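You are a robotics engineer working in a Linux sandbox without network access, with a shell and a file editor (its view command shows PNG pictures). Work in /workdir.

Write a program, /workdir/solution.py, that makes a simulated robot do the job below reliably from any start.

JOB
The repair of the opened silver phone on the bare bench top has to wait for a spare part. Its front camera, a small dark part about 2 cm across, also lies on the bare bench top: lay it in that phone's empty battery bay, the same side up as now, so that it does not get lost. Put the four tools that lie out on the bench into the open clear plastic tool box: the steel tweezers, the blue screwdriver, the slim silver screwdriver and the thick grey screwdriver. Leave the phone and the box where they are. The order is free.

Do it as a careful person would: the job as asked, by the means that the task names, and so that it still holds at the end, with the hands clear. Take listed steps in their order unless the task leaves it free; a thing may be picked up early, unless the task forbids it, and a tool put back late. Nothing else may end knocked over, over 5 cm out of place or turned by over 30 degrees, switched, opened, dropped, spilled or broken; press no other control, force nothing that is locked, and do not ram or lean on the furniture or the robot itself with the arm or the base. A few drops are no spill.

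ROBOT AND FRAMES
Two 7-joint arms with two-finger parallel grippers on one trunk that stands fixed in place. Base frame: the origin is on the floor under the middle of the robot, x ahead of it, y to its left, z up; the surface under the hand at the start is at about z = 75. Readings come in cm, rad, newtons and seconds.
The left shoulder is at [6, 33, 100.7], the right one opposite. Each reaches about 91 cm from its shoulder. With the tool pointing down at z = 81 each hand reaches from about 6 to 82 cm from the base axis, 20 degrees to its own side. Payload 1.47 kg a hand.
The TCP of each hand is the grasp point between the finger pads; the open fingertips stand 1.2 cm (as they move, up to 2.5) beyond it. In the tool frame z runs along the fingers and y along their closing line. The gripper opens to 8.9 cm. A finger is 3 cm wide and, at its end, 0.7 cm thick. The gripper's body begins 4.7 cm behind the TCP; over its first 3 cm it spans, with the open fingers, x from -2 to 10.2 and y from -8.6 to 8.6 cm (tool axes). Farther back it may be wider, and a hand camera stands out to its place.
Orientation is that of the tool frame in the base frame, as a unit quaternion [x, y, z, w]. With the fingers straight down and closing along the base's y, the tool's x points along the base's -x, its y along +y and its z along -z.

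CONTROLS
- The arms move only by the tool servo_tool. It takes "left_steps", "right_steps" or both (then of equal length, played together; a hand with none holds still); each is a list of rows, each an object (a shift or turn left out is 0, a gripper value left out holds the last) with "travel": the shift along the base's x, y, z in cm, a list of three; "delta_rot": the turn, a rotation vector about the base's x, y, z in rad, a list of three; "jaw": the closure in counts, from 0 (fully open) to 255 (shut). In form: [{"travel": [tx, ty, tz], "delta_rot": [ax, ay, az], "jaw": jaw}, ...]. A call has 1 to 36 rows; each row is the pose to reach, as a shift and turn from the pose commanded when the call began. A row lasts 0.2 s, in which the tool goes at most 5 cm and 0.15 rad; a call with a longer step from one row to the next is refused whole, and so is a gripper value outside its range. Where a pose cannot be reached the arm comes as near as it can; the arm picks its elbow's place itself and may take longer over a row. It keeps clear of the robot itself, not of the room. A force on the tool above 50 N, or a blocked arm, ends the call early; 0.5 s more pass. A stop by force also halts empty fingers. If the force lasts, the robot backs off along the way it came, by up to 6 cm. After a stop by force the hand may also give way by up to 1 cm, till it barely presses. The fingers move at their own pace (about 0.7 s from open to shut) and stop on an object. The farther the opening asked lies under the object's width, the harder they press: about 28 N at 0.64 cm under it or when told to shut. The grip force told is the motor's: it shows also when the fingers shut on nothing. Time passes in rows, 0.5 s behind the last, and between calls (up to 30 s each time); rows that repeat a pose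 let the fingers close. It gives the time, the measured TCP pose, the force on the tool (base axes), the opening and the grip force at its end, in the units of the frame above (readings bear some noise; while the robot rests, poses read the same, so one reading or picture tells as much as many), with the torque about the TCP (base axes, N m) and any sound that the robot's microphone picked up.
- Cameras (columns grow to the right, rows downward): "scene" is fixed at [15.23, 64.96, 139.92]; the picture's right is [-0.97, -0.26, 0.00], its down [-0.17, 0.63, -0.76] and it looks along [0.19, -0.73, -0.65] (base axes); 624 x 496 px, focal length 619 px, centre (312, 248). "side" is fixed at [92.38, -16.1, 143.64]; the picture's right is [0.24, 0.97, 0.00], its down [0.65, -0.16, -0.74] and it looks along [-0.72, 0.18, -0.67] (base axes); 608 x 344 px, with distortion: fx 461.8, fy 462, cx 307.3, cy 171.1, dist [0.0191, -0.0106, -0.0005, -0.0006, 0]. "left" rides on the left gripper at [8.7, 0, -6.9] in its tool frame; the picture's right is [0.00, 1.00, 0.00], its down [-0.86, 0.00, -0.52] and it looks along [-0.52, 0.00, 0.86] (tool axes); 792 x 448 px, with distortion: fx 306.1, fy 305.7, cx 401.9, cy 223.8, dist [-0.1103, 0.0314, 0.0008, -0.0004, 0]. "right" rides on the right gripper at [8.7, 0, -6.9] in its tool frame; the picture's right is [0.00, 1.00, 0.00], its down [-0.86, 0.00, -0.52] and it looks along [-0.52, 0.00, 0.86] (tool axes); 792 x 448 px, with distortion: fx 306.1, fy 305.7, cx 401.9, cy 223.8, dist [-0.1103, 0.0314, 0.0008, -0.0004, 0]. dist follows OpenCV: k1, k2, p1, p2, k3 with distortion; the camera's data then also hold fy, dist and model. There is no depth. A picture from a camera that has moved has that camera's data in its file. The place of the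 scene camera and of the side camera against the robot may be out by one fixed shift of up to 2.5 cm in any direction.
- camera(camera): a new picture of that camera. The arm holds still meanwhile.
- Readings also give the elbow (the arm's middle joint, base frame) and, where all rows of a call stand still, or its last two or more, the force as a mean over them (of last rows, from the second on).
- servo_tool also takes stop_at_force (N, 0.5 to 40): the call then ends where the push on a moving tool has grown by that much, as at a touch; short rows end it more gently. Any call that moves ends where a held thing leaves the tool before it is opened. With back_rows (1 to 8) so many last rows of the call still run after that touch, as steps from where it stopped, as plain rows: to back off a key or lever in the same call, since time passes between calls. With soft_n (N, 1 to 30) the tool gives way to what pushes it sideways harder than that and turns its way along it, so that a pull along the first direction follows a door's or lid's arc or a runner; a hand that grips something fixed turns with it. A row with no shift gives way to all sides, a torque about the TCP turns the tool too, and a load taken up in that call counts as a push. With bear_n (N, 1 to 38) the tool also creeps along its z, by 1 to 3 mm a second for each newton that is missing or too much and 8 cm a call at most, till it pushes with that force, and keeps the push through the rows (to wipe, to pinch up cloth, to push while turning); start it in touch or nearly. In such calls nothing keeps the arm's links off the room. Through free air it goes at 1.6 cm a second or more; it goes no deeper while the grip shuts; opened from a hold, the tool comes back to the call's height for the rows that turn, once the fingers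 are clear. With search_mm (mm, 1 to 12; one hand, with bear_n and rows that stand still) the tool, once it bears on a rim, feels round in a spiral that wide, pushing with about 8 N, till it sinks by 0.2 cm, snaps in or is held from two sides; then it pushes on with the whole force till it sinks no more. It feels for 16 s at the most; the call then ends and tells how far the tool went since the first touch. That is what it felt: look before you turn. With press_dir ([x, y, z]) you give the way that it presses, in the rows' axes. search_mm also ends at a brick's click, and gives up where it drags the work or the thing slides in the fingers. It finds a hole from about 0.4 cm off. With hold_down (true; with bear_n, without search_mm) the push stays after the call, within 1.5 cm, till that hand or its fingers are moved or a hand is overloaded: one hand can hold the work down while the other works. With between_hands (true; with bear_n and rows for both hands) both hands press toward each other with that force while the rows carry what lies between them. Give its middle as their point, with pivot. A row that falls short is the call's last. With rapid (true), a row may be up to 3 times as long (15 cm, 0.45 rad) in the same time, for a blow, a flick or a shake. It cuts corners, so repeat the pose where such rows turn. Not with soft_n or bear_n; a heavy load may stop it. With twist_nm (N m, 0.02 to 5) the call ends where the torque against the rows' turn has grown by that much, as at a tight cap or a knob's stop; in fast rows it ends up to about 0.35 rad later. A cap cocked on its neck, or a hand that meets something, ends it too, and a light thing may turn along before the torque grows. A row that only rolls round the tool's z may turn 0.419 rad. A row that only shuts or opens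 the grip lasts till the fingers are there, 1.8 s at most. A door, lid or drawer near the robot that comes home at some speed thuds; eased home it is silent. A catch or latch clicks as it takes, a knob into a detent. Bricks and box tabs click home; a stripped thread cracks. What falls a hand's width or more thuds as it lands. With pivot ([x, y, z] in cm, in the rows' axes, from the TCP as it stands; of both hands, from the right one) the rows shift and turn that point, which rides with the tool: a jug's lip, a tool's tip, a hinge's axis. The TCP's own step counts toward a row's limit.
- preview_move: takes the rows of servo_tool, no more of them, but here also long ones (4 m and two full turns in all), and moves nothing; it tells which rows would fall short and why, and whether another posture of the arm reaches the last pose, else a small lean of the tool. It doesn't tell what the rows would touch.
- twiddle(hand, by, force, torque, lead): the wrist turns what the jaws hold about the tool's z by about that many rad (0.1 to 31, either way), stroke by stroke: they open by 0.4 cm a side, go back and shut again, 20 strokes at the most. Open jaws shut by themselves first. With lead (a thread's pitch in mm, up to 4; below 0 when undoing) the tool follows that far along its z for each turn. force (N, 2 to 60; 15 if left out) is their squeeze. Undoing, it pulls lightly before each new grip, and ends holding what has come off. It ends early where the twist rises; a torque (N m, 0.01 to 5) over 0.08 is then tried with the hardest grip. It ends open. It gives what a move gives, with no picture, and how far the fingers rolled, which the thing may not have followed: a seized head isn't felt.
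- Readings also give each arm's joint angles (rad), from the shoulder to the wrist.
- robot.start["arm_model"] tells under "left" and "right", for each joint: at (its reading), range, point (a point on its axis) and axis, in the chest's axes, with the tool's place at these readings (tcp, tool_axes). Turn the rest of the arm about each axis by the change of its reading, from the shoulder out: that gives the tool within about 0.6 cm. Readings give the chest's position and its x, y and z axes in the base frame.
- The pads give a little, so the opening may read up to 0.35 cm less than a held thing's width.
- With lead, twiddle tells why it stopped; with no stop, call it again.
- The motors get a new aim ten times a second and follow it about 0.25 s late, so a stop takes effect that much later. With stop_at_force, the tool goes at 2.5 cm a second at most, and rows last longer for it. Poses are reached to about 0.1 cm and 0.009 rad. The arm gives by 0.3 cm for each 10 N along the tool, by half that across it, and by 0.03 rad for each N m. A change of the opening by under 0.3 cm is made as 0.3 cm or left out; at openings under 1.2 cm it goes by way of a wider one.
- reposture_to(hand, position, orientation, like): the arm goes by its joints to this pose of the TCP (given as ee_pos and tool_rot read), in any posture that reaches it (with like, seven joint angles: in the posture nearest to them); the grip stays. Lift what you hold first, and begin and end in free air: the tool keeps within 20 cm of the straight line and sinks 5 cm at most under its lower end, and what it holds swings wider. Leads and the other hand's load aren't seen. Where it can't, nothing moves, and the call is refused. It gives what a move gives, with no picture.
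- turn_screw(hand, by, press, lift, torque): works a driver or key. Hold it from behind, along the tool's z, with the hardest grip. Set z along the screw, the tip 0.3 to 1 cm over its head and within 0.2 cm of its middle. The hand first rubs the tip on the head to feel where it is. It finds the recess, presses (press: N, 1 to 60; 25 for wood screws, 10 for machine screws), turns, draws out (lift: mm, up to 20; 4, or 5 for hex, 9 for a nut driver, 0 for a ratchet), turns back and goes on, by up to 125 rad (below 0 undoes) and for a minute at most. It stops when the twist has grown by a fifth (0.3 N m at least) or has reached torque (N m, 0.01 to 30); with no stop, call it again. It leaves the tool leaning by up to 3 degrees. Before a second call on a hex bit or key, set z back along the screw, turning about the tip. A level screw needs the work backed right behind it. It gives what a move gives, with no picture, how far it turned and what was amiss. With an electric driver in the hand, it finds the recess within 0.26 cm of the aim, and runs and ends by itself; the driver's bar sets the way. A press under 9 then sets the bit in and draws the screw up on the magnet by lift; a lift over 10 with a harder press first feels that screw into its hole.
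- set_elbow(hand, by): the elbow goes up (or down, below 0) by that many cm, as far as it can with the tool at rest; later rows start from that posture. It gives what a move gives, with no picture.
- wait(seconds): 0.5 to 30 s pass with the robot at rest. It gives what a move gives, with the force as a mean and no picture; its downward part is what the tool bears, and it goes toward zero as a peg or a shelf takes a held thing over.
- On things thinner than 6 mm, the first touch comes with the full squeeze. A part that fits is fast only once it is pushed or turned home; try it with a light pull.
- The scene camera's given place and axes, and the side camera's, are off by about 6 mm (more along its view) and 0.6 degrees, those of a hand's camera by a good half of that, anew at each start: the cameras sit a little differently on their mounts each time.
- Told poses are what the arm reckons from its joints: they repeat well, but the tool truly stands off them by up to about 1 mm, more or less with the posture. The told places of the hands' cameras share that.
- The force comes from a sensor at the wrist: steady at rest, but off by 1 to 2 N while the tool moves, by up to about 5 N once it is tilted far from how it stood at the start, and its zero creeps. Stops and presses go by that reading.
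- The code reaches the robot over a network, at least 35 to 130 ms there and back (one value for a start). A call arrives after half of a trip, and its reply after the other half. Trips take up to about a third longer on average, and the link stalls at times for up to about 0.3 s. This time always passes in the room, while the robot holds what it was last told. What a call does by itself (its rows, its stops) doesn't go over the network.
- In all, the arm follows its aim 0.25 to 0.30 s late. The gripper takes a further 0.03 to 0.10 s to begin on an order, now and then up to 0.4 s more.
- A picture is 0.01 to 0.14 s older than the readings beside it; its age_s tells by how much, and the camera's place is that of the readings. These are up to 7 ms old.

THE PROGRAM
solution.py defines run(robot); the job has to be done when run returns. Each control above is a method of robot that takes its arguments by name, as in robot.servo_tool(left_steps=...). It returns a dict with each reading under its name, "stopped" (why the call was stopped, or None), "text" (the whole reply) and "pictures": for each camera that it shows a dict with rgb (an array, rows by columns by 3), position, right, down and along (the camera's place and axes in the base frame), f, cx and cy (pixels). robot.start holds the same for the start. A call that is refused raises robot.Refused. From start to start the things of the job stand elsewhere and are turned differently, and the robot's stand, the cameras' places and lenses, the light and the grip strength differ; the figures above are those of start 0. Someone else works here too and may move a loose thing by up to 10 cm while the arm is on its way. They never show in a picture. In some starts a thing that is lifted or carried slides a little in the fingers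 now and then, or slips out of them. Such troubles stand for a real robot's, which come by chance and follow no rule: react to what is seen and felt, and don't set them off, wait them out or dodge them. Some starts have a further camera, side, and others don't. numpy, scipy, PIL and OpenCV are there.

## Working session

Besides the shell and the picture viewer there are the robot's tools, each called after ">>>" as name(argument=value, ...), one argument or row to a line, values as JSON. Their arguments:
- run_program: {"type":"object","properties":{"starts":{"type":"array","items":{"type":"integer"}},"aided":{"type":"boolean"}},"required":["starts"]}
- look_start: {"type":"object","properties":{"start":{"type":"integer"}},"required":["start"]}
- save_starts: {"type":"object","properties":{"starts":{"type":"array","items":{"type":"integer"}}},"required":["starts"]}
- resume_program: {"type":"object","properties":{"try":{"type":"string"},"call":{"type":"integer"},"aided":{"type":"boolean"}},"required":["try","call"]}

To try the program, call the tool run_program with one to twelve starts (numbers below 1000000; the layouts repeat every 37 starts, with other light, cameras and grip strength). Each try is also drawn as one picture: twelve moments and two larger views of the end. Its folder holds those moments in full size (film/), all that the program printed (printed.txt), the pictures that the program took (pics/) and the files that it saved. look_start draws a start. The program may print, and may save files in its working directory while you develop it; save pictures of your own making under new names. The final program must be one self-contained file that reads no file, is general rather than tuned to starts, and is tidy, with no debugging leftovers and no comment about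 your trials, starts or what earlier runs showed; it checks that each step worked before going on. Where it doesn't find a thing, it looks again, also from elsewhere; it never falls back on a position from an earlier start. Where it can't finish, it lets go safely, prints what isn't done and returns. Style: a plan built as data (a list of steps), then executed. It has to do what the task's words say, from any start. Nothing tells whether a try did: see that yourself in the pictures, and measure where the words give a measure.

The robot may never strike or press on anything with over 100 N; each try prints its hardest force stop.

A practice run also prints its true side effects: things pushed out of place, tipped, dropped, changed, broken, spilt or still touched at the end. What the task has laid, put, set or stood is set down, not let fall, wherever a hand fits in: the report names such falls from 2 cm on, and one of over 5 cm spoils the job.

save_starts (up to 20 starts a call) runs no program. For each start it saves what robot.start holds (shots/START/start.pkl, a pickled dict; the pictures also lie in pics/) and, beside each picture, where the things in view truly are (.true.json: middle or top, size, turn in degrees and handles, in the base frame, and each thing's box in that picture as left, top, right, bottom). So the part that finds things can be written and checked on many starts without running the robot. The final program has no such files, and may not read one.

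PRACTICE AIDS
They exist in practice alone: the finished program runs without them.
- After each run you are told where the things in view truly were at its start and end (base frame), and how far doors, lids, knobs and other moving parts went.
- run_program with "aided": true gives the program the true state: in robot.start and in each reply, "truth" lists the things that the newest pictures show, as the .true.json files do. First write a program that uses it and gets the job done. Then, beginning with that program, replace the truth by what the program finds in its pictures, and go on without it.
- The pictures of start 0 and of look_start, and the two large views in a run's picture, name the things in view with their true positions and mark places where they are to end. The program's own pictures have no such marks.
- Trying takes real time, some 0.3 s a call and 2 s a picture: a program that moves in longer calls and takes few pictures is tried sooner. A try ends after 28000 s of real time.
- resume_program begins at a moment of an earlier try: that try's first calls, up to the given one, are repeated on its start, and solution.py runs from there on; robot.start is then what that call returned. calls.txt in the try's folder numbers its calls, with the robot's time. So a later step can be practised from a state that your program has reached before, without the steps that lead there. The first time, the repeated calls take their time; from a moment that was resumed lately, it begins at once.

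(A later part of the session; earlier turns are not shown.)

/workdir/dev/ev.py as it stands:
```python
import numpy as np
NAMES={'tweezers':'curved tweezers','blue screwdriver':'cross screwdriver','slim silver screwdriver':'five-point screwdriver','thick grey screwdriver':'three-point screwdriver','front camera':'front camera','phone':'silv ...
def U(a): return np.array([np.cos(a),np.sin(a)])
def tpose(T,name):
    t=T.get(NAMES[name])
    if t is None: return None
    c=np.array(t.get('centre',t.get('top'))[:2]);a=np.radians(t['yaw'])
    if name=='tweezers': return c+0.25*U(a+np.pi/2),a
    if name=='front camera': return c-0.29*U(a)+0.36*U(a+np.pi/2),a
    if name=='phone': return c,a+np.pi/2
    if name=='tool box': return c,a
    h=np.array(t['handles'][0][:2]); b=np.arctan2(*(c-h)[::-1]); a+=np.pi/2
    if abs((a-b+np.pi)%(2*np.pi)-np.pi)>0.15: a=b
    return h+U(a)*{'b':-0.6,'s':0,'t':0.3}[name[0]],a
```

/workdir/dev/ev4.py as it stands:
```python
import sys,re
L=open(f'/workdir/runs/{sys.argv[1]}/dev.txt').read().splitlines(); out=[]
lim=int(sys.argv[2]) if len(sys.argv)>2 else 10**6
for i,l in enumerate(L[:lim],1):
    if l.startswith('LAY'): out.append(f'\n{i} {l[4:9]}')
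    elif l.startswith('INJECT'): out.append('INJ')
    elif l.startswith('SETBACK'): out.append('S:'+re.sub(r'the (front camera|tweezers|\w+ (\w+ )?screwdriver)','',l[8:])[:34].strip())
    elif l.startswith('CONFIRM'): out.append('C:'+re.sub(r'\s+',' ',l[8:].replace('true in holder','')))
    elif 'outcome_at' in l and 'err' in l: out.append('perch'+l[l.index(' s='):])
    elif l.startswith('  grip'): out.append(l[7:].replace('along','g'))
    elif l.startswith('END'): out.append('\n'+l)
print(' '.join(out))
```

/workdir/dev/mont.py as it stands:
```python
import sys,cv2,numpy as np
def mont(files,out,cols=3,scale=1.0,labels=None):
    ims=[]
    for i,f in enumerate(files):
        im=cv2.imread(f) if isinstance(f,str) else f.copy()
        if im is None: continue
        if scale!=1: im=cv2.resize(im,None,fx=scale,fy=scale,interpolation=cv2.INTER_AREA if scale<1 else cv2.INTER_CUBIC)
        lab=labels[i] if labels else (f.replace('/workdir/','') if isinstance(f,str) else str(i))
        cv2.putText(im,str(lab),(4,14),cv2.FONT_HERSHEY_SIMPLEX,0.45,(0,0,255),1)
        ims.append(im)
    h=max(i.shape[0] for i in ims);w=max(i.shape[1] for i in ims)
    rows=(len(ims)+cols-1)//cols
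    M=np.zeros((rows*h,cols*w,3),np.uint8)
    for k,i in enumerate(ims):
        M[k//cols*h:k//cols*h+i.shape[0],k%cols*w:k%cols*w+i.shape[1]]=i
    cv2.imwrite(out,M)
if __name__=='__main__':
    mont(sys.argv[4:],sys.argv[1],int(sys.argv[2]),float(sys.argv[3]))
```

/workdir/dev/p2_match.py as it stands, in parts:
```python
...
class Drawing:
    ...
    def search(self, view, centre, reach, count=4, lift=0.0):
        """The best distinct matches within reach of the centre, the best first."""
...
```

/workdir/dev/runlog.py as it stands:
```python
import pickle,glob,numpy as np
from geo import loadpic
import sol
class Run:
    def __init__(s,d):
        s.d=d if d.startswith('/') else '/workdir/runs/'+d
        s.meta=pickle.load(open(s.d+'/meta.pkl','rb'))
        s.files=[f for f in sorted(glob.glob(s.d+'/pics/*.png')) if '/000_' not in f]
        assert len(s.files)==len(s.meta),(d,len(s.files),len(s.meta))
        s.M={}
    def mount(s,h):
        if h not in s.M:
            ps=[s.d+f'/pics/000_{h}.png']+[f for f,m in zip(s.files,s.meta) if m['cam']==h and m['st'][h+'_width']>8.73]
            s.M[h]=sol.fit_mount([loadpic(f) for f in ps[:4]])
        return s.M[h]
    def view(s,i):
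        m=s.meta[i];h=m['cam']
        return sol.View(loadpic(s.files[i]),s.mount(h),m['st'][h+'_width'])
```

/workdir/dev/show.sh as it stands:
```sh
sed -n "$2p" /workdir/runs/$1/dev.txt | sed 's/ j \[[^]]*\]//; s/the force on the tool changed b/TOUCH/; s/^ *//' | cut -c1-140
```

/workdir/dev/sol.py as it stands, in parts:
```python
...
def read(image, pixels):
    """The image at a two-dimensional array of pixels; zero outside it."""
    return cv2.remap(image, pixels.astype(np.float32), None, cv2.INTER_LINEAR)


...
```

>>> run_program(
  starts=[0,15,20,21],
  aided=true,
)

```text
start 0: the program ran to its end; ended at 1793 s after 892 calls; force stops 0; side effects: driver thick on the floor; cross screwdriver was let fall 3 cm into its place; picture: runs/017_start0/film.png
truly, at the start (base frame, cm): front camera middle [34.2, 19.1, 75.2], turned -177.0 degrees; silver housing battery bay top [41.6, 28.9, 75.1], turned -90.0 degrees; curved tweezers middle [31.5, 7.9, 75.1], turned -160.0 degrees; clear tool box top [35.8, -30.6, 75.2], turned 174.0 degrees; five-point screwdriver middle [36.2, -5.0, 75.6], turned -90.0 degrees; cross screwdriver middle [36.8, 0.0, 75.7], turned -91.0 degrees; three-point screwdriver middle [36.8, -10.0, 75.8], turned -90.0 degrees; fan rotor middle [54.7, 35.9, 115.6], turned to -0.2 degrees (shut 0.0, open 360.0); tilting fan head middle [54.7, 38.9, 115.7], turned to -0.0 degrees (shut 0.0, open 30.0); flat screwdriver swivel middle [43.6, -28.2, 75.9], turned to 0.0 degrees (shut 0.0, open 360.0); flat screwdriver middle [38.3, -27.3, 75.9], turned 81.0 degrees; fan dial middle [51.6, 43.1, 95.1], turned to 0.0 degrees (shut 0.0, open 120.0); three-point screwdriver swivel middle [31.3, -10.0, 75.9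], turned to -0.0 degrees (shut 0.0, open 360.0); brass-capped screwdriver swivel middle [42.8, -30.1, 75.8], turned to -0.2 degrees (shut 0.0, open 360.0); brass-capped screwdriver middle [36.9, -28.6, 75.7], turned 76.0 degrees; tool box middle [35.8, -30.5, 76.2], turned 174.0 degrees
truly, at the end (base frame, cm): front camera middle [37.6, 24.0, 75.6], turned 148.0 degrees; silver housing battery bay top [41.6, 28.9, 75.1], turned -90.0 degrees; curved tweezers middle [35.0, -31.6, 76.8], turned -6.0 degrees; clear tool box top [35.8, -30.6, 75.2], turned 174.0 degrees; five-point screwdriver middle [35.4, -25.0, 77.8], turned 114.0 degrees; cross screwdriver middle [35.1, -24.7, 75.7], turned 85.0 degrees; three-point screwdriver middle [6.8, -51.0, 0.9], turned -57.0 degrees; cotton wad middle [41.0, -33.1, 75.8]; brass-capped screwdriver swivel middle [42.8, -30.1, 75.8], turned to 0.6 degrees (shut 0.0, open 360.0); ring magnet middle [36.9, -31.8, 75.7], turned 174.0 degrees; tweezer arm middle [34.1, -31.8, 76.3], turned to 3.2 degrees (shut 0.0, open 3.0); tool box lid middle [34.8, -40.8, 76.2], turned to 188.0 degrees (shut 0.0, open 188.0); flat screwdriver swivel middle [43.6, -28.2, 75.9], turned to -0.0 degrees (shut 0.0, open 360.0); brass-capped screwdriver middle [36.9, -28.6, 75.7], turned 76.0 degrees; tool box middle [35.8, -30.5, 76.2], turned 174.0 degrees; flat screwdriver middle [38.3, -27.3, 75.9], turned 81.0 degrees
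truly, parts that move: fan rotor turns from 0 (shut) to 360 (open) degrees: -0.2 at the start, -0.2 to -0.2 on the way, -0.2 at the end; tilting fan head turns from 0 (shut) to 30 (open) degrees: -0 at the start, -0 to -0 on the way, -0 at the end; flat screwdriver swivel turns from 0 (shut) to 360 (open) degrees: 0 at the start, 0 to 0 on the way, -0 at the end; fan dial turns from 0 (shut) to 120 (open) degrees: 0 at the start, 0 to 0 on the way, 0 at the end; three-point screwdriver swivel turns from 0 (shut) to 360 (open) degrees: -0 at the start, -19.8 to 0.7 on the way, -19.8 at the end; brass-capped screwdriver swivel turns from 0 (shut) to 360 (open) degrees: -0.2 at the start, -0.2 to 0.6 on the way, 0.6 at the end; five-point screwdriver swivel turns from 0 (shut) to 360 (open) degrees: 0.1 at the start, -7.3 to 10.4 on the way, 10.4 at the end; tool box lid turns from 0 (shut) to 188 (open) degrees: 188 at the start, 188 to 188 on the way, 188 at the end
52 lines ['Not done: front camera into the phone.', 'Not done: slim silver screwdriver into the tool box.', 'Not done: thick grey screwdriver into the tool box.']

start 15: the program ran to its end; ended at 709 s after 374 calls; force stops 0; side effects: none; picture: runs/017_start15/film.png
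truly, at the start (base frame, cm): front camera middle [37.8, 9.7, 75.2], turned -13.0 degrees; silver housing battery bay top [41.6, 18.9, 75.1], turned -90.0 degrees; curved tweezers middle [48.3, -10.6, 75.1], turned 49.0 degrees; clear tool box top [35.5, -39.0, 75.2], turned -148.0 degrees; five-point screwdriver middle [36.2, -15.0, 75.6], turned -90.0 degrees; cross screwdriver middle [36.8, -10.0, 75.7], turned -91.0 degrees; three-point screwdriver middle [36.8, -20.0, 75.8], turned -90.0 degrees; flat screwdriver swivel middle [40.1, -32.3, 75.9], turned to 0.0 degrees (shut 0.0, open 360.0); brass-capped screwdriver swivel middle [40.7, -34.3, 75.8], turned to -0.2 degrees (shut 0.0, open 360.0); cotton wad middle [41.1, -37.7, 75.9]; flat screwdriver middle [35.4, -34.9, 75.9], turned 119.0 degrees; fan rotor middle [54.7, 25.9, 115.6], turned to -0.2 degrees (shut 0.0, open 360.0); brass-capped screwdriver middle [35.2, -36.7, 75.7], turned 113.0 degrees; ring magnet middle [37.1, -39.2, 75.7], turned -149.0 degrees; tool box middle [35.4, -38.9, 76.2], turned -148.0 degrees; tilting fan head middle [54.7, 28.9, 115.7], turned to -0.0 degrees (shut 0.0, open 30.0)
truly, at the end (base frame, cm): front camera middle [40.3, 18.6, 75.3], turned -1.0 degrees; silver housing battery bay top [41.6, 18.9, 75.1], turned -90.0 degrees; curved tweezers middle [35.3, -40.3, 76.8], turned 34.0 degrees; clear tool box top [35.5, -39.2, 75.2], turned -147.0 degrees; five-point screwdriver middle [34.3, -36.5, 75.9], turned 115.0 degrees; cross screwdriver middle [36.3, -42.0, 76.8], turned -55.0 degrees; three-point screwdriver middle [34.8, -39.3, 77.0], turned -57.0 degrees; cotton wad middle [41.2, -37.8, 75.8]; brass-capped screwdriver swivel middle [40.5, -34.1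, 75.8], turned to 0.1 degrees (shut 0.0, open 360.0); flat screwdriver swivel middle [40.1, -32.4, 75.9], turned to -0.3 degrees (shut 0.0, open 360.0); flat screwdriver middle [35.2, -34.7, 75.9], turned 115.0 degrees; brass-capped screwdriver middle [35.3, -37.3, 75.7], turned 122.0 degrees; ring magnet middle [37.1, -39.3, 75.7], turned -148.0 degrees; tweezer arm middle [34.7, -41.0, 76.3], turned to 3.2 degrees (shut 0.0, open 3.0); tool box middle [35.5, -39.0, 76.2], turned -147.0 degrees; tool box lid middle [41.1, -47.8, 76.1], turned to 188.0 degrees (shut 0.0, open 188.0)
truly, parts that move: flat screwdriver swivel turns from 0 (shut) to 360 (open) degrees: 0 at the start, -0.3 to 0 on the way, -0.3 at the end; brass-capped screwdriver swivel turns from 0 (shut) to 360 (open) degrees: -0.2 at the start, -11.8 to 0.5 on the way, 0.1 at the end; fan rotor turns from 0 (shut) to 360 (open) degrees: -0.2 at the start, -0.2 to -0.2 on the way, -0.2 at the end; tilting fan head turns from 0 (shut) to 30 (open) degrees: -0 at the start, -0 to -0 on the way, -0 at the end; fan dial turns from 0 (shut) to 120 (open) degrees: 0 at the start, 0 to 0 on the way, 0 at the end; three-point screwdriver swivel turns from 0 (shut) to 360 (open) degrees: -0 at the start, -0 to 23.5 on the way, 2.6 at the end; tool box lid turns from 0 (shut) to 188 (open) degrees: 188 at the start, 188 to 188 on the way, 188 at the end; tweezer arm turns from 0 (shut) to 3 (open) degrees: 3.2 at the start, 0 to 3.2 on the way, 3.2 at the end
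23 lines ['Not done: front camera into the phone.']

start 20: the program ran to its end; ended at 1394 s after 737 calls; force stops 0; side effects: tool box was pushed out of place; picture: runs/017_start20/film.png
truly, at the start (base frame, cm): front camera middle [34.8, 15.7, 75.2], turned 7.0 degrees; silver housing battery bay top [41.6, 23.9, 75.1], turned -90.0 degrees; curved tweezers middle [43.8, 3.0, 75.1], turned 44.0 degrees; clear tool box top [39.9, -28.4, 75.2], turned 156.0 degrees; five-point screwdriver middle [36.2, -10.0, 75.6], turned -90.0 degrees; cross screwdriver middle [36.8, -5.0, 75.7], turned -91.0 degrees; three-point screwdriver middle [36.8, -15.0, 75.8], turned -90.0 degrees; fan rotor middle [54.7, 30.9, 115.6], turned to -0.2 degrees (shut 0.0, open 360.0); tilting fan head middle [54.7, 33.9, 115.7], turned to -0.0 degrees (shut 0.0, open 30.0); fan dial middle [51.6, 38.1, 95.1], turned to 0.0 degrees (shut 0.0, open 120.0); flat screwdriver middle [43.3, -26.1, 75.9], turned 62.0 degrees; brass-capped screwdriver middle [41.6, -26.9, 75.7], turned 57.0 degrees; tool box middle [39.9, -28.3, 76.2], turned 156.0 degrees; ring magnet middle [40.6, -29.9, 75.7], turned 155.0 degrees; rubber press block middle [33.2, -26.0, 75.6], turned 156.0 degrees; flat screwdriver swivel middle [48.0, -28.6, 75.9], turned to 0.0 degrees (shut 0.0, open 360.0)
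truly, at the end (base frame, cm): front camera middle [40.2, 23.5, 75.3], turned -2.0 degrees; silver housing battery bay top [41.4, 23.9, 75.1], turned -91.0 degrees; curved tweezers middle [40.3, -19.9, 75.1], turned -12.0 degrees; clear tool box top [42.8, -19.2, 75.4], turned 150.0 degrees; five-point screwdriver middle [37.4, -4.1, 75.6], turned 89.0 degrees; cross screwdriver middle [41.9, -5.7, 75.7], turned 89.0 degrees; three-point screwdriver middle [42.2, -18.7, 77.2], turned 64.0 degrees; tool box lid middle [37.8, -28.1, 76.4], turned to 188.0 degrees (shut 0.0, open 188.0); cotton wad middle [47.2, -23.8, 76.0]; ring magnet middle [43.3, -20.6, 75.9], turned 147.0 degrees; brass-capped screwdriver swivel middle [49.4, -21.3, 76.0], turned to -36.0 degrees (shut 0.0, open 360.0); tool box middle [42.9, -19.1, 76.4], turned 150.0 degrees; brass-capped screwdriver middle [44.3, -18.0, 75.9], turned 57.0 degrees; tweezer arm middle [39.5, -19.4, 75.2], turned to -0.0 degrees (shut 0.0, open 3.0); fan dial middle [51.6, 38.1, 95.1], turned to 0.0 degrees (shut 0.0, open 120.0); flat screwdriver swivel middle [50.9, -20.1, 76.1], turned to -3.9 degrees (shut 0.0, open 360.0)
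truly, parts that move: fan rotor turns from 0 (shut) to 360 (open) degrees: -0.2 at the start, -0.2 to -0.2 on the way, -0.2 at the end; tilting fan head turns from 0 (shut) to 30 (open) degrees: -0 at the start, -0 to -0 on the way, -0 at the end; fan dial turns from 0 (shut) to 120 (open) degrees: 0 at the start, 0 to 0 on the way, 0 at the end; flat screwdriver swivel turns from 0 (shut) to 360 (open) degrees: 0 at the start, -55 to 0 on the way, -3.9 at the end; brass-capped screwdriver swivel turns from 0 (shut) to 360 (open) degrees: -0.2 at the start, -36.7 to 15.6 on the way, -36 at the end; tool box lid turns from 0 (shut) to 188 (open) degrees: 188 at the start, 188 to 188 on the way, 188 at the end; tweezer arm turns from 0 (shut) to 3 (open) degrees: 3.2 at the start, -0 to 3.2 on the way, -0 at the end; cross screwdriver swivel turns from 0 (shut) to 360 (open) degrees: 0.1 at the start, -50.2 to 148.6 on the way, 144.3 at the end
54 lines ['Not done: front camera into the phone.', 'Not done: tweezers into the tool box.', 'Not done: blue screwdriver into the tool box.']

start 21: the program ran to its end; ended at 1744 s after 788 calls; force stops 0; side effects: tool box was pushed out of place; picture: runs/017_start21/film.png
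truly, at the start (base frame, cm): front camera middle [37.7, 9.2, 75.2], turned -96.0 degrees; silver housing battery bay top [41.6, 18.9, 75.1], turned -90.0 degrees; curved tweezers middle [32.7, 4.7, 75.1], turned -6.0 degrees; clear tool box top [41.5, -39.6, 75.2], turned 8.0 degrees; five-point screwdriver middle [36.2, -15.0, 75.6], turned -90.0 degrees; cross screwdriver middle [36.8, -10.0, 75.7], turned -91.0 degrees; three-point screwdriver middle [36.8, -20.0, 75.8], turned -90.0 degrees; fan rotor middle [54.7, 25.9, 115.6], turned to -0.2 degrees (shut 0.0, open 360.0); tilting fan head middle [54.7, 28.9, 115.7], turned to -0.0 degrees (shut 0.0, open 30.0); fan dial middle [51.6, 33.1, 95.1], turned to 0.0 degrees (shut 0.0, open 120.0); tool box lid middle [40.1, -29.4, 76.2], turned to 188.0 degrees (shut 0.0, open 188.0); three-point screwdriver swivel middle [31.2, -20.0, 75.9], turned to -0.0 degrees (shut 0.0, open 360.0); five-point screwdriver swivel middle [29.7, -15.0, 75.9], turned to 0.1 degrees (shut 0.0, open 360.0); rear camera middle [48.1, 15.9, 75.3], turned -90.0 degrees; logic board middle [42.9, 17.1, 75.3], turned -90.0 degrees; opened phone middle [42.0, 18.0, 75.3], turned -90.0 degrees
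truly, at the end (base frame, cm): front camera middle [40.1, 18.5, 75.3], turned -91.0 degrees; silver housing battery bay top [42.1, 18.7, 75.1], turned -91.0 degrees; curved tweezers middle [39.9, -22.6, 76.4], turned -180.0 degrees; clear tool box top [39.8, -24.4, 75.2], turned 0.0 degrees; five-point screwdriver middle [36.3, -15.1, 75.6], turned -90.0 degrees; cross screwdriver middle [41.8, -21.2, 76.7], turned 95.0 degrees; three-point screwdriver middle [36.7, -18.4, 75.8], turned -89.0 degrees; flat screwdriver middle [37.9, -28.0, 75.9], turned -93.0 degrees; brass-capped screwdriver middle [39.0, -26.6, 75.8], turned -97.0 degrees; tweezer arm middle [40.8, -22.9, 76.7], turned to 3.2 degrees (shut 0.0, open 3.0); tool box middle [39.8, -24.5, 76.2], turned 0.0 degrees; flat screwdriver swivel middle [32.5, -27.7, 76.0], turned to -1.8 degrees (shut 0.0, open 360.0); ring magnet middle [38.7, -23.3, 75.7], turned 0.0 degrees; brass-capped screwdriver swivel middle [33.0, -25.8, 75.9], turned to 1.9 degrees (shut 0.0, open 360.0); rubber press block middle [46.9, -23.8, 75.6], turned 0.0 degrees; cross screwdriver swivel middle [47.5, -21.1, 76.9], turned to 43.7 degrees (shut 0.0, open 360.0)
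truly, parts that move: fan rotor turns from 0 (shut) to 360 (open) degrees: -0.2 at the start, -0.2 to -0.2 on the way, -0.2 at the end; tilting fan head turns from 0 (shut) to 30 (open) degrees: -0 at the start, -0 to -0 on the way, -0 at the end; fan dial turns from 0 (shut) to 120 (open) degrees: 0 at the start, 0 to 0 on the way, 0 at the end; tool box lid turns from 0 (shut) to 188 (open) degrees: 188 at the start, 171.5 to 188 on the way, 187.4 at the end; three-point screwdriver swivel turns from 0 (shut) to 360 (open) degrees: -0 at the start, -2.1 to 7.7 on the way, 7.3 at the end; five-point screwdriver swivel turns from 0 (shut) to 360 (open) degrees: 0.1 at the start, -9.2 to 0.4 on the way, -0 at the end; cross screwdriver swivel turns from 0 (shut) to 360 (open) degrees: 0.1 at the start, -0.2 to 108.9 on the way, 43.7 at the end; brass-capped screwdriver swivel turns from 0 (shut) to 360 (open) degrees: -0.1 at the start, -0.1 to 2 on the way, 1.9 at the end
46 lines ['Not done: slim silver screwdriver into the tool box.', 'Not done: thick grey screwdriver into the tool box.']
```

```bash
cd /workdir && for s in 0 15 20 21; do python3 dev/ev4.py 017_start$s | sed 's/g -\?[0-9.]* w 1.00 op [0-9.]* room -\?[0-9.]* //g; s/S:[a-z]* hand: injected slip//' | cut -d' ' -f2- | uniq -c; done
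```

```text
      1 
      1 front INJ  C:False [-3.9 -5.4] 148 z 75.6 tilt 22 
      7 front S:could not be found C:False [-3.9 -5.4] 148 z 75.6 tilt 22 
      1 tweez INJ  C:False [ 3. -8.5] 169 z 75.5 tilt 177 
      1 tweez g 0.0 w 1.12 op 2.27 room 0.41 C:True [0.7 0.8] -180 z 76.8 tilt 175 
      1 blue  INJ  C:True [ 2.9 -5.9] 175 z 75.7 tilt 89 
      1 slim  S:the tool box had moved 
      1 slim  INJ  C:False [ 0.2 -5.7] 61 z 78.1 tilt 108 
      6 slim  S:could not be found C:False [ 0.2 -5.7] 61 z 78.1 tilt 108 
      1 thick INJ  C:False [ 1.9 -14.7] -160 z 75.9 tilt 90 
      1 thick C:False [26. 22.7] 41 z 0.9 tilt 90 
      6 thick S:could not be found C:False [26. 22.7] 41 z 0.9 tilt 90 
      8 front S:could not be found C:False [-3.9 -5.4] 148 z 75.6 tilt 22 
      8 slim  S:could not be found C:False [ 0.3 -6.5] 54 z 77.8 tilt 106 
      8 thick S:could not be found C:False [26. 22.7] 41 z 0.9 tilt 90 
      1 front -3.9 -5.4 148 z 75.6 t 22 
      1 tweez 0.7 0.8 -180 z 76.8 t 175 
      1 blue  2.9 -5.9 175 z 75.7 t 89 
      1 slim  0.3 -6.5 54 z 77.8 t 106 
      1 thick 26.0 22.7 41 z 0.9 t 90
      1 
      1 front INJ  perch s=0.88  err(0.13,-0.30,0.2) C:False [-2.9 -4.8] 0 z 75.2 tilt 0 
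      1 front S:first had to be drawn into the op 
      1 front C:True [-1.6 0.1] -1 z 75.3 tilt 0 
      1 tweez INJ  C:False [-13.3 -5.3] 168 z 75.5 tilt 177 
      1 tweez C:True [0.7 0.9] 179 z 76.8 tilt 166 
      1 blue  INJ  C:False [-6. -9.3] -154 z 75.7 tilt 89 
      1 blue  C:True [2.6 2.5] -180 z 76.8 tilt 90 
      1 slim  INJ  C:False [-4.3 -7.9] 174 z 75.6 tilt 87 
      1 slim  g 0.0 w 1.10 op 2.25 room 0.66 C:True [ 0.9 -2.6] 179 z 76.7 tilt 87 
      1 thick INJ  perch s=0.64  err(-0.42,-0.64,-0.2) C:False [-4. -7.] 170 z 75.9 tilt 90 
      1 thick g -1.5 w 1.68 op 2.83 room -1.01 S:the fingers did not close on perch s=0.65  err(-0.32,-0.64,0.1) C:False [-4. -7.] 170 z 75.9 tilt 90 
      1 thick g 0.0 w 1.68 op 2.83 room -1.28 S:the fingers did not close on perch s=0.64  err(-0.39,-0.63,-0.0) C:False [-4. -7.] 170 z 75.9 tilt 90 
      1 thick g -1.5 w 1.68 op 2.83 room -1.02 S:the fingers did not close on perch s=0.65  err(-0.37,-0.63,-0.0) C:False [-4. -7.] 170 z 75.9 tilt 90 
      1 thick g 0.0 w 1.68 op 2.83 room -1.27 S:the fingers did not close on perch s=0.65  err(-0.36,-0.63,-0.0) C:False [-4. -7.] 170 z 75.9 tilt 90 
      1 thick g -1.5 w 1.68 op 2.83 room -1.03 S:the fingers did not close on perch s=0.65  err(-0.43,-0.64,-0.3) C:False [-4. -7.] 170 z 75.9 tilt 90 
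      1 thick g 1.5 w 1.68 op 2.83 room -1.52 S:the fingers did not close on perch s=0.65  err(-0.38,-0.63,-0.1) C:False [-4. -7.] 170 z 75.9 tilt 90 
      1 thick g 0.0 w 1.68 op 2.83 room -1.27 S:the fingers did not close on perch s=0.64  err(-0.34,-0.66,0.0) C:False [-4. -7.] 170 z 75.9 tilt 90 
      8 front S:could not be found again C:False [-1.6 0.1] -1 z 75.3 tilt 0 
      1 thick g -5.0 w 1.76 op 2.91 room 0.08 S:first had to be drawn into the op 
      1 thick C:True [ 1.5 -0.3] -180 z 77.0 tilt 91 
      1 front -1.6 0.1 -1 z 75.3 t 0 
      1 tweez 0.8 0.6 -179 z 76.8 t 175 
      1 blue  2.5 2.9 -178 z 76.8 t 90 
      1 slim  0.9 -3.1 174 z 75.9 t 89 
      1 thick 1.5 -0.3 -180 z 77.0 t 91
      1 
      1 front INJ  perch s=0.90  err(0.08,0.11,-0.6) C:False [-3.7 -3.4] -2 z 75.9 tilt 7 
      1 front S:the fingers did not close on perch s=0.89  err(0.07,0.03,-0.5) C:False [-3.8 -3.3] -5 z 75.9 tilt 6 
      1 front S:first had to be drawn into the op 
      1 front C:True [-1.5 -0.1] -1 z 75.3 tilt 0 
      1 tweez INJ  perch s=0.63  err(0.68,-0.41,179.6) C:False [ 2.4 -5.9] -177 z 75.1 tilt 0 
      1 tweez g -1.5 w 1.10 op 2.25 room -1.58 S:the fingers did not close on perch s=0.64  err(0.66,-0.40,179.6) C:False [ 2.4 -5.9] -177 z 75.1 tilt 0 
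      1 tweez g 0.0 w 1.12 op 2.27 room -1.68 S:the fingers did not close on perch s=0.64  err(0.67,-0.41,179.3) C:False [ 2.4 -5.9] -177 z 75.1 tilt 0 
      1 tweez g 1.5 w 1.12 op 2.27 room -1.75 S:the fingers did not close on perch s=0.74  err(-0.17,-0.48,0.2) C:False [ 2.4 -6. ] -177 z 75.1 tilt 0 
      1 tweez g -0.5 w 1.12 op 2.92 room 3.20 S:the fingers did not close on C:False [ 2.3 -5.8] -177 z 75.1 tilt 0 
      1 tweez g 4.0 w 0.92 op 2.07 room -0.92 S:first had to be drawn into the op 
      1 tweez g 4.0 w 0.92 op 2.07 room -0.16 S:first had to be drawn into the op 
      1 tweez g 0.0 w 1.12 op 2.27 room -0.48 S:first had to be drawn into the op 
      1 blue  INJ  C:False [ 9.6 -12.2] -167 z 75.7 tilt 89 
      1 blue  g 5.0 w 0.81 op 1.96 room 0.49 S:first had to be drawn into the op 
      1 blue  g 1.0 w 1.27 op 1.77 room 0.01 S:first had to be drawn into the op 
      1 blue  g 3.5 w 1.27 op 1.77 room 0.24 S:first had to be drawn into the op 
      1 blue  g 5.0 w 0.81 op 1.56 room 0.59 S:first had to be drawn into the op 
      1 blue  g 2.0 w 1.27 op 1.77 room 0.04 S:first had to be drawn into the op 
      1 blue  g 3.5 w 1.27 op 2.02 room 0.31 S:first had to be drawn into the op 
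      1 blue  g 4.0 w 1.27 op 3.07 room 0.79 S:first had to be drawn into the op 
      1 slim  S:lay otherwise than expected 
      1 slim  S:could not be found again C:True [ 12.3 -20.7] -170 z 75.6 tilt 87 
      1 thick g 3.0 w 1.68 op 2.83 room 0.68 S:first had to be drawn into the op 
      1 thick INJ  perch s=0.60  err(0.33,-0.51,1.9) C:False [ 5.6 -6.1] -174 z 76.3 tilt 93 
      1 thick g 1.5 w 1.68 op 2.83 room -1.69 S:the fingers did not close on perch s=0.59  err(0.35,-0.50,1.9) C:False [ 5.6 -6.1] -174 z 76.3 tilt 93 
      1 thick g 0.0 w 1.68 op 2.83 room -1.90 g -5.0 w 1.76 op 3.56 room 0.05 S:first had to be drawn into the op 
      1 thick g 0.0 w 1.68 op 3.48 room 0.60 S:first had to be drawn into the op 
      1 thick g 0.5 w 1.68 op 3.48 room 0.78 S:the tool box had moved 
      1 thick g 1.0 w 1.68 op 2.83 room 0.66 C:True [ 1.7 -0.1] -179 z 77.2 tilt 91 
      8 front S:could not be found again C:False [-1.5 -0.1] -1 z 75.3 tilt 0 
      1 tweez S:could not be found again C:False [1.9 1.6] -162 z 75.1 tilt 0 
      7 tweez S:could not be found C:False [1.9 1.6] -162 z 75.1 tilt 0 
      1 blue  S:the fingers met something beside C:False [ 9.1 -10.7] -150 z 75.7 tilt 89 
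      1 blue  g -1.5 w 1.27 op 3.07 room 2.41 S:the fingers did not close on C:False [ 8.9 -10.4] -149 z 75.7 tilt 89 
      1 blue  g 1.5 w 1.27 op 3.07 room 2.99 S:the fingers did not close on C:False [ 8.7 -10.1] -153 z 75.7 tilt 89 
      1 blue  g -2.5 w 1.64 op 3.44 room 1.35 S:the fingers met something beside C:False [ 8.7 -10.1] -153 z 75.7 tilt 89 
      1 blue  g 3.0 w 1.27 op 3.07 room 3.31 S:first had to be drawn into the op 
      1 blue  g -3.5 w 1.64 op 3.44 room 2.39 S:the fingers met something beside C:False [ 9.1 -11. ] -156 z 75.7 tilt 89 
      1 blue  S:the fingers did not close on C:False [ 9. -10.5] -150 z 75.7 tilt 89 
      1 blue  g 4.5 w 1.27 op 3.07 room 4.34 S:first had to be drawn into the op 
      1 front -1.5 -0.1 -1 z 75.3 t 0 
      1 tweez 1.9 1.6 -162 z 75.1 t 0 
      1 blue  8.9 -10.4 -150 z 75.7 t 89 
      1 slim  13.5 -9.9 -159 z 75.6 t 87 
      1 thick 1.7 -0.1 -179 z 77.2 t 91
      1 
      1 front INJ  perch s=0.87  err(-0.13,-0.09,0.8) C:False [-2.4 -3.6] -88 z 75.9 tilt 7 
      1 front S:the fingers did not close on perch s=0.90  err(-0.06,-0.11,-0.7) C:False [-2.4 -3.6] -83 z 75.9 tilt 8 
      1 front S:first had to be drawn into the op 
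      1 front C:True [-2. 0.] -91 z 75.3 tilt 0 
      1 tweez INJ  C:False [ 0.6 11.9] 168 z 76.0 tilt 8 
      1 tweez S:could not be found again C:False [ 0.6 11.9] 168 z 76.0 tilt 8 
      1 tweez S:the fingers did not close on C:False [ 0.8 13. ] 174 z 75.8 tilt 8 
      1 tweez g -0.5 w 1.12 op 2.27 room 0.46 S:the fingers did not close on C:False [ 0.8 13.6] 177 z 75.7 tilt 8 
      1 tweez g -1.5 w 1.10 op 2.90 room 0.02 S:the fingers did not close on C:False [ 0.8 13.7] -176 z 75.7 tilt 8 
      1 tweez g 0.0 w 1.12 op 2.27 room -0.19 S:the fingers did not close on C:False [ 0.7 13.5] -174 z 75.7 tilt 8 
      1 tweez g 1.5 w 1.12 op 2.27 room -0.01 C:True [0.1 1.6] 180 z 76.3 tilt 2 
      1 blue  INJ  C:False [ 1.2 14.2] 178 z 76.3 tilt 89 
      1 blue  g -1.5 w 1.27 op 3.07 room 0.27 S:the fingers met something beside 
      1 blue  g -1.5 w 1.27 op 3.07 room 0.23 C:True [3.6 3.2] -175 z 76.6 tilt 88 
      1 slim  S:could not be found again C:False [-4.7 9.6] -1 z 75.6 tilt 87 
      1 slim  S:the fingers did not close on C:False [-4.9 9.4] 0 z 75.6 tilt 87 
      1 slim  g -1.5 w 1.10 op 2.90 room 1.60 S:the fingers did not close on C:False [-4.9 9.4] 0 z 75.6 tilt 87 
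      1 slim  g 1.5 w 1.10 op 2.90 room 1.61 S:the fingers did not close on C:False [-4.9 9.4] 0 z 75.6 tilt 87 
      1 slim  S:the fingers did not close on C:False [-4.9 9.4] 0 z 75.6 tilt 87 
      1 slim  g -1.5 w 1.10 op 2.90 room 1.61 S:the fingers did not close on C:False [-4.9 9.4] 0 z 75.6 tilt 87 
      1 slim  g 1.5 w 1.10 op 2.90 room 1.59 S:the fingers did not close on C:False [-4.9 9.4] 0 z 75.6 tilt 87 
      1 slim  S:the fingers did not close on C:False [-4.9 9.3] 0 z 75.6 tilt 87 
      1 thick S:lay otherwise than expected 
      1 thick S:could not be found again C:False [-4.1 6. ] 1 z 75.8 tilt 89 
      5 thick S:could not be found C:False [-4.1 6. ] 1 z 75.8 tilt 89 
      1 thick S:could not be found again C:False [-4.1 6. ] 1 z 75.8 tilt 89 
      1 front C:True [-1.6 0.1] -90 z 75.3 tilt 0 
      1 slim  S:the fingers did not close on C:False [-4.9 9.3] 0 z 75.6 tilt 87 
      1 slim  g -1.5 w 1.10 op 2.90 room 4.69 S:the fingers did not close on C:False [-4.9 9.3] 0 z 75.6 tilt 87 
      1 slim  g 1.5 w 1.10 op 2.90 room 3.41 S:the fingers did not close on C:False [-4.9 9.3] 0 z 75.6 tilt 87 
      1 slim  S:the fingers did not close on C:False [-4.9 9.3] 0 z 75.6 tilt 87 
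      1 slim  g -1.5 w 1.10 op 2.90 room 4.80 S:the fingers did not close on C:False [-4.9 9.3] 0 z 75.6 tilt 87 
      1 slim  g 1.5 w 1.10 op 2.90 room 3.61 S:the fingers did not close on C:False [-4.9 9.3] 0 z 75.6 tilt 87 
      1 slim  S:the fingers did not close on C:False [-4.8 9.3] 0 z 75.6 tilt 87 
      1 slim  g -1.5 w 1.10 op 2.90 room 4.83 S:the fingers did not close on C:False [-4.8 9.3] 0 z 75.6 tilt 87 
      2 thick S:could not be found C:False [-4. 6.] 1 z 75.8 tilt 89 
      1 thick S:could not be found again C:False [-4. 6.] 1 z 75.8 tilt 89 
      3 thick S:could not be found C:False [-4. 6.] 1 z 75.8 tilt 89 
      1 thick S:could not be found again C:False [-4. 6.] 1 z 75.8 tilt 89 
      1 thick S:could not be found C:False [-4. 6.] 1 z 75.8 tilt 89 
      1 front -1.6 0.1 -90 z 75.3 t 0 
      1 tweez 0.1 1.5 -180 z 76.4 t 2 
      1 blue  3.5 3.3 -175 z 76.7 t 88 
      1 slim  -4.8 9.3 0 z 75.6 t 87 
      1 thick -4.0 6.0 1 z 75.8 t 89
```

```bash
cd /workdir && cat > dev/ev5.py <<'E'
import re,glob,sys
for f in sorted(sum((glob.glob(f'/workdir/runs/{a}*/dev.txt') for a in sys.argv[1:]),[])):
    prev=None;lift=0;L=open(f).read().splitlines();c=''
    for i,l in enumerate(L):
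        if l.startswith('CONFIRM'): c=re.sub(r'\s+',' ',l[29:])
        m=re.match(r'  find (\w+).* (2|13) .* l=(\S+) s=\S+\s+(.*)',l)
        if m and m[1]!='tool': lift=float(m[3]); nm=m[1]; e=m[4]
        m=re.match(r'\s+mv (\S+) r \[.*?, .*?, (.*?)\] yaw (\S+) w (\S+) g (\S+) F \[(.*?), (.*?), (.*?)\]',l)
        if m:
            v=[float(x) for x in m.groups()]
            if prev and prev[4]<4 and v[4]>4 and lift>0.3 and v[3]>0.3:
                nx=[re.search(r'w (\S+) g \S+ (F \[.*?\])',x).group(1,2) for x in L[i+1:i+12] if ' mv ' in x][:2]
                print(f.split('/')[3],nm,c,e,'h %.2f w %.2f'%(v[1]-77.5,v[3]),v[5:],nx); lift=0
            prev=v
E
python3 dev/ev5.py 010_start26 014 015 016 017
```

```text
010_start26 thick [ 4. 14.3] 0 z 76.5 tilt 90 err(0.74,0.14,-2.5) h 0.77 w 1.63 [-0.2, -0.9, 0.6] [('1.63', 'F [-0.6, -0.6, -0.7]'), ('1.63', 'F [-0.3, -0.5, -0.6]')]
014_start26 thick  1.3 -2.6] 178 z 76.7 tilt 88 err(-0.07,0.10,0.1) h 0.77 w 1.60 [-0.1, -0.4, 1.2] [('1.6', 'F [-0.2, -0.3, -0.1]'), ('1.6', 'F [-0.2, -0.6, 0.1]')]
015_start10 tweezers [-2. 12.4] -163 z 75.9 tilt 8 err(-0.08,-0.03,-0.1) h 1.12 w 1.04 [0.6, -0.2, -0.1] [('1.04', 'F [0.6, -0.1, -0.1]'), ('1.04', 'F [0.2, 0.0, 0.0]')]
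015_start10 blue [-2.7 14.3] -176 z 76.3 tilt 89 err(-0.01,0.10,-3.4) h 0.79 w 1.28 [1.3, 0.1, 0.4] [('1.28', 'F [0.5, 0.0, -0.5]'), ('1.28', 'F [0.4, -0.1, -0.7]')]
015_start10 thick [-6.5 14.4] 179 z 76.5 tilt 90 err(-0.03,0.02,-0.0) h 0.69 w 1.67 [1.0, 0.5, 0.6] [('1.67', 'F [0.8, 0.1, -1.0]'), ('1.67', 'F [0.8, 0.4, -0.9]')]
016_start19 blue [ 6.3 14.3] -177 z 76.3 tilt 88 err(-0.07,-0.06,0.1) h 0.76 w 1.27 [-0.3, -0.6, 0.6] [('1.27', 'F [-0.5, -0.5, -0.5]'), ('1.27', 'F [-0.3, -0.3, -0.2]')]
016_start19 slim [ 4.4 14.6] -179 z 76.2 tilt 88 err(0.02,-0.15,1.9) h 0.68 w 1.15 [-0.9, -0.5, 0.5] [('1.12', 'F [0.2, -1.3, -0.6]'), ('1.12', 'F [-0.1, -0.5, -0.3]')]
016_start19 thick [ 6.8 13.8] -162 z 76.6 tilt 91 err(0.11,-0.05,-2.7) h 1.16 w 1.68 [0.4, -0.1, 0.2] [('1.68', 'F [-0.1, -0.1, -0.2]'), ('1.68', 'F [0.3, -0.3, 0.0]')]
017_start21 tweezers [ 0.7 13.5] -174 z 75.7 tilt 8 err(-0.01,-0.00,-0.6) h 0.88 w 1.04 [0.4, 0.9, 0.9] [('1.04', 'F [0.3, 0.1, -0.2]'), ('1.04', 'F [0.4, -0.1, -0.4]')]
017_start21 blue [ 1.2 14.2] 178 z 76.3 tilt 89 err(0.00,-0.09,3.4) h 0.71 w 1.28 [0.6, 0.3, 0.5] [('1.28', 'F [-0.1, 0.2, -0.7]'), ('1.28', 'F [0.1, -0.3, -0.7]')]
017_start21 blue [ 1.2 14.2] 178 z 76.3 tilt 89 err(0.15,-0.00,1.1) h 0.93 w 1.28 [0.8, -0.1, 0.1] [('1.24', 'F [0.3, 0.1, -0.3]'), ('1.24', 'F [0.2, 0.2, -0.3]')]
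```

```bash
cd /workdir && n=$(grep -n "LAY blue" runs/017_start21/dev.txt | sed -n 2p | cut -d: -f1); bash dev/show.sh 017_start21 $n,$((n+75)) | grep -v "^pic" | cut -c1-105 | head -62
```

```text
LAY blue screwdriver
mv 427.3 r [41.97, -36.06, 98.53] yaw -90 w 8.88 g 0.1 F [0.2, 0.4, -0.4] 
find blue screwdriver 25 (40.63,-25.40,-171) l=0.7 s=0.85  err(0.06,-0.05,3.6)
mv 432.3 r [41.97, 2.04, 99.54] yaw -90 w 8.88 g 0.1 F [-0.3, 0.4, 0.2] 
find blue screwdriver 25 None  TRUE (40.70,-25.44,-174) l=0.0 s=0.00
mv 436.8 r [40.72, -25.49, 83.43] yaw -171 w 8.88 g 0.0 F [0.3, 0.2, 0.2] 
find blue screwdriver 2 (40.69,-25.35,-171) l=0.7 s=0.85  err(0.00,-0.09,3.4)
grip along -1.5 w 1.27 op 3.07 room 0.27
mv 439.7 r [40.71, -25.46, 83.45] yaw -171 w 3.08 g 0.0 F [0.3, 0.3, 0.0] 
mv 441.6 r [42.11, -25.15, 81.03] yaw -171 w 3.08 g 0.2 F [0.1, 0.4, -0.2] 
mv 443.8 r [42.17, -25.07, 78.78] yaw -171 w 3.08 g 0.1 F [0.3, 0.1, 0.0] 
mv 446.3 r [42.21, -25.04, 78.11] yaw -171 w 3.08 g 0.0 F [0.1, 0.5, 1.5]  TOUCH
mv 447.2 r [42.24, -25.05, 78.23] yaw -171 w 3.08 g 0.3 F [0.5, 0.3, 0.8] 
mv 449.4 r [42.28, -25.02, 78.21] yaw -171 w 1.28 g 26.1 F [0.6, 0.3, 0.5] 
H slide 1.61 side -0.10 dz 0.59 tilt 86
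mv 451.6 r [42.21, -25.06, 81.14] yaw -171 w 1.28 g 26.2 F [-0.1, 0.2, -0.7] 
T cross screwdriver [39.1, -25.6, 79.2] -89.0 86
H slide 1.54 side -0.08 dz 0.56 tilt 86
mv 455.1 r [42.08, -9.12, 81.21] yaw -171 w 1.28 g 25.8 F [0.1, -0.3, -0.7] 
T curved tweezers [40.5, -22.2, 76.3] -175.0 2
T clear tool box [40.7, -24.1, 75.2] 5.0 None
T cross screwdriver [39.0, -9.6, 79.3] -89.0 86
T three-point screwdriver [36.7, -18.5, 75.8] -85.0 90
H slide 1.51 side 0.17 dz 0.59 tilt 86
mv 457.5 r [42.14, -9.14, 78.36] yaw -170 w 1.28 g 25.9 F [0.5, 0.8, 1.3] 
T cross screwdriver [39.0, -9.7, 76.4] -89.0 86
H slide 1.57 side -0.07 dz 0.54 tilt 86
mv 459.1 r [42.14, -9.21, 78.14] yaw -170 w 1.28 g 25.6 F [0.5, 0.8, 1.9]  TOUCH
H slide 1.57 side 0.18 dz 0.66 tilt 87
mv 460.0 r [42.12, -9.2, 78.3] yaw -170 w 1.28 g 25.6 F [0.8, 0.5, 1.3] 
H slide 1.55 side 0.19 dz 0.60 tilt 87
mv 461.0 r [42.14, -9.17, 78.27] yaw -170 w 1.92 g 0.0 F [0.6, 1.1, 2.0] 
mv 462.9 r [42.17, -9.24, 83.44] yaw -170 w 1.92 g 0.1 F [0.4, 0.3, -0.2] 
mv 466.1 r [41.35, -45.38, 93.03] yaw -90 w 8.88 g 0.1 F [0.2, 0.3, -0.1] 
find tool box 2 None  TRUE (40.50,-24.40,4) l=0.0 s=0.00
find tool box 13 (54.58,-33.44,-99) l=0.0 s=0.47  err(13.42,-10.00,-103.4)
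mv 473.9 r [40.7, -9.33, 83.48] yaw -171 w 8.88 g 0.0 F [0.7, 0.7, -0.3] 
find blue screwdriver 2 (39.99,-10.11,-179) l=0.0 s=0.86  err(0.71,0.11,0.9)
mv 476.2 r [40.66, -9.34, 83.46] yaw -171 w 3.08 g 0.0 F [0.3, 0.2, 0.0] 
mv 478.3 r [40.01, -10.15, 80.36] yaw -179 w 3.08 g 0.0 F [0.3, 0.2, 0.0] 
mv 480.9 r [40.0, -10.07, 78.36] yaw -179 w 3.08 g 0.1 F [0.1, 0.5, 3.0]  TOUCH
mv 481.7 r [40.02, -10.11, 78.44] yaw -179 w 3.04 g 0.0 F [0.6, 1.1, 2.1] 
SETBACK the fingers met something beside the blue screwdriver
mv 483.6 r [39.97, -10.19, 83.48] yaw -179 w 3.08 g 0.1 F [0.4, 0.3, -0.1] 
mv 487.0 r [54.57, -39.16, 92.88] yaw -90 w 8.88 g 0.1 F [0.5, 0.3, -0.1] 
find tool box 2 None  TRUE (40.40,-24.30,3) l=0.0 s=0.00
find tool box 13 None  TRUE (40.40,-24.30,3) l=0.0 s=0.00
LAY blue screwdriver
mv 492.9 r [41.96, -35.94, 98.55] yaw -90 w 8.88 g 0.0 F [-0.1, 0.7, -0.6] 
find blue screwdriver 25 None  TRUE (40.80,-9.90,180) l=0.0 s=0.00
mv 497.8 r [42.09, 1.97, 99.54] yaw -90 w 8.88 g 0.1 F [0.3, 0.4, -0.3] 
find blue screwdriver 25 (40.63,-10.32,-180) l=0.0 s=0.82  err(0.17,0.42,0.1)
mv 502.5 r [41.92, -36.04, 98.46] yaw -90 w 8.88 g 0.1 F [0.0, 0.7, -0.2] 
find tool box 25 (40.35,-24.39,3) l=0.0 s=0.77  err(-0.05,-0.09,0.0)
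mv 508.1 r [42.06, 1.95, 99.49] yaw -90 w 8.88 g 0.1 F [0.2, 0.1, -0.7] 
find tool box 25 (39.93,-12.22,178) l=0.0 s=0.50  err(0.16,12.08,175.2)
mv 513.5 r [40.64, -10.33, 83.52] yaw 180 w 8.88 g 0.1 F [0.3, 0.4, 0.1] 
find blue screwdriver 2 (40.65,-9.90,-179) l=0.7 s=0.87  err(0.15,-0.00,1.1)
grip along -1.5 w 1.27 op 3.07 room 0.23
mv 516.3 r [40.63, -10.3, 83.55] yaw -180 w 3.08 g 0.1 F [0.1, 0.3, 0.1] 
mv 518.4 r [42.09, -9.84, 80.96] yaw -179 w 3.08 g 0.0 F [0.1, 0.1, 0.2] 
mv 520.6 r [42.19, -9.91, 78.76] yaw -179 w 3.08 g 0.1 F [0.3, 0.2, 0.1] 
```

```bash
cd /workdir && grep -n "inspect:slim\|inspect:blue\|inspect:tweez" runs/017_start0/dev.txt | head -6; cat dev/vdiff.py
```

```text
265:  pic 62 inspect:tweezers
293:  pic 66 inspect:tweezers
336:  pic 73 inspect:tweezers
364:  pic 77 inspect:blue screwdriver
429:  pic 90 inspect:slim silver screwdriver
454:  pic 94 inspect:slim silver screwdriver
import numpy as np, glob, sys, sol, cv2
from sol import *
from runlog import Run
from ev import *
from mont import mont
def insp(R,i):
    m=R.meta[i]; th=BOX if m['cam']=='right' else PHONE; v=R.view(i)
    return Inspection(v,th.drawing.refine(v,Pose(*tpose(m['T'],th.name))))
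def idx(R,cam='right'): return [i for i,m in enumerate(R.meta) if m['tag'].startswith('inspect') and m['cam']==cam]
def orth(I,half,h,cell=0.05):
    pl=np.dstack(np.meshgrid(*(np.arange(-x,x,cell) for x in half)))
    pts=np.dstack([I.pose.to_base(pl),np.full(pl.shape[:2],75+h)])
    return read(np.ascontiguousarray(I.view.picture['rgb'][...,::-1]),to_pixels(I.view.picture,(pts-I.view.place)@I.view.axes))
def trio(R,i,j,half=(12,8),cell=0.05):
    a,b=insp(R,i),insp(R,j); h=RIM if R.meta[i]['cam']=='right' else 0.5
    A,B=orth(a,half,h,cell),orth(b,half,h,cell); C=B//2
    for k,p in enumerate(new_patches(a,b,np.array(half)-0.1,h)):
        for q in p: cv2.circle(C,tuple(np.int32((q+half)/cell)),1,[(0,0,255),(0,255,0),(255,255,0),(0,255,255)][k%4],-1)
    return [A,B,C]
if __name__=='__main__':
    ims=[];lab=[]
    for arg in sys.argv[1:]:
        d,a,b=arg.split(','); R=Run(d); I=idx(R); ims+=trio(R,I[int(a)],I[int(b)]); lab+=[arg]*3
    mont(ims,'/workdir/pics/m.png',3,1.0,lab)
```

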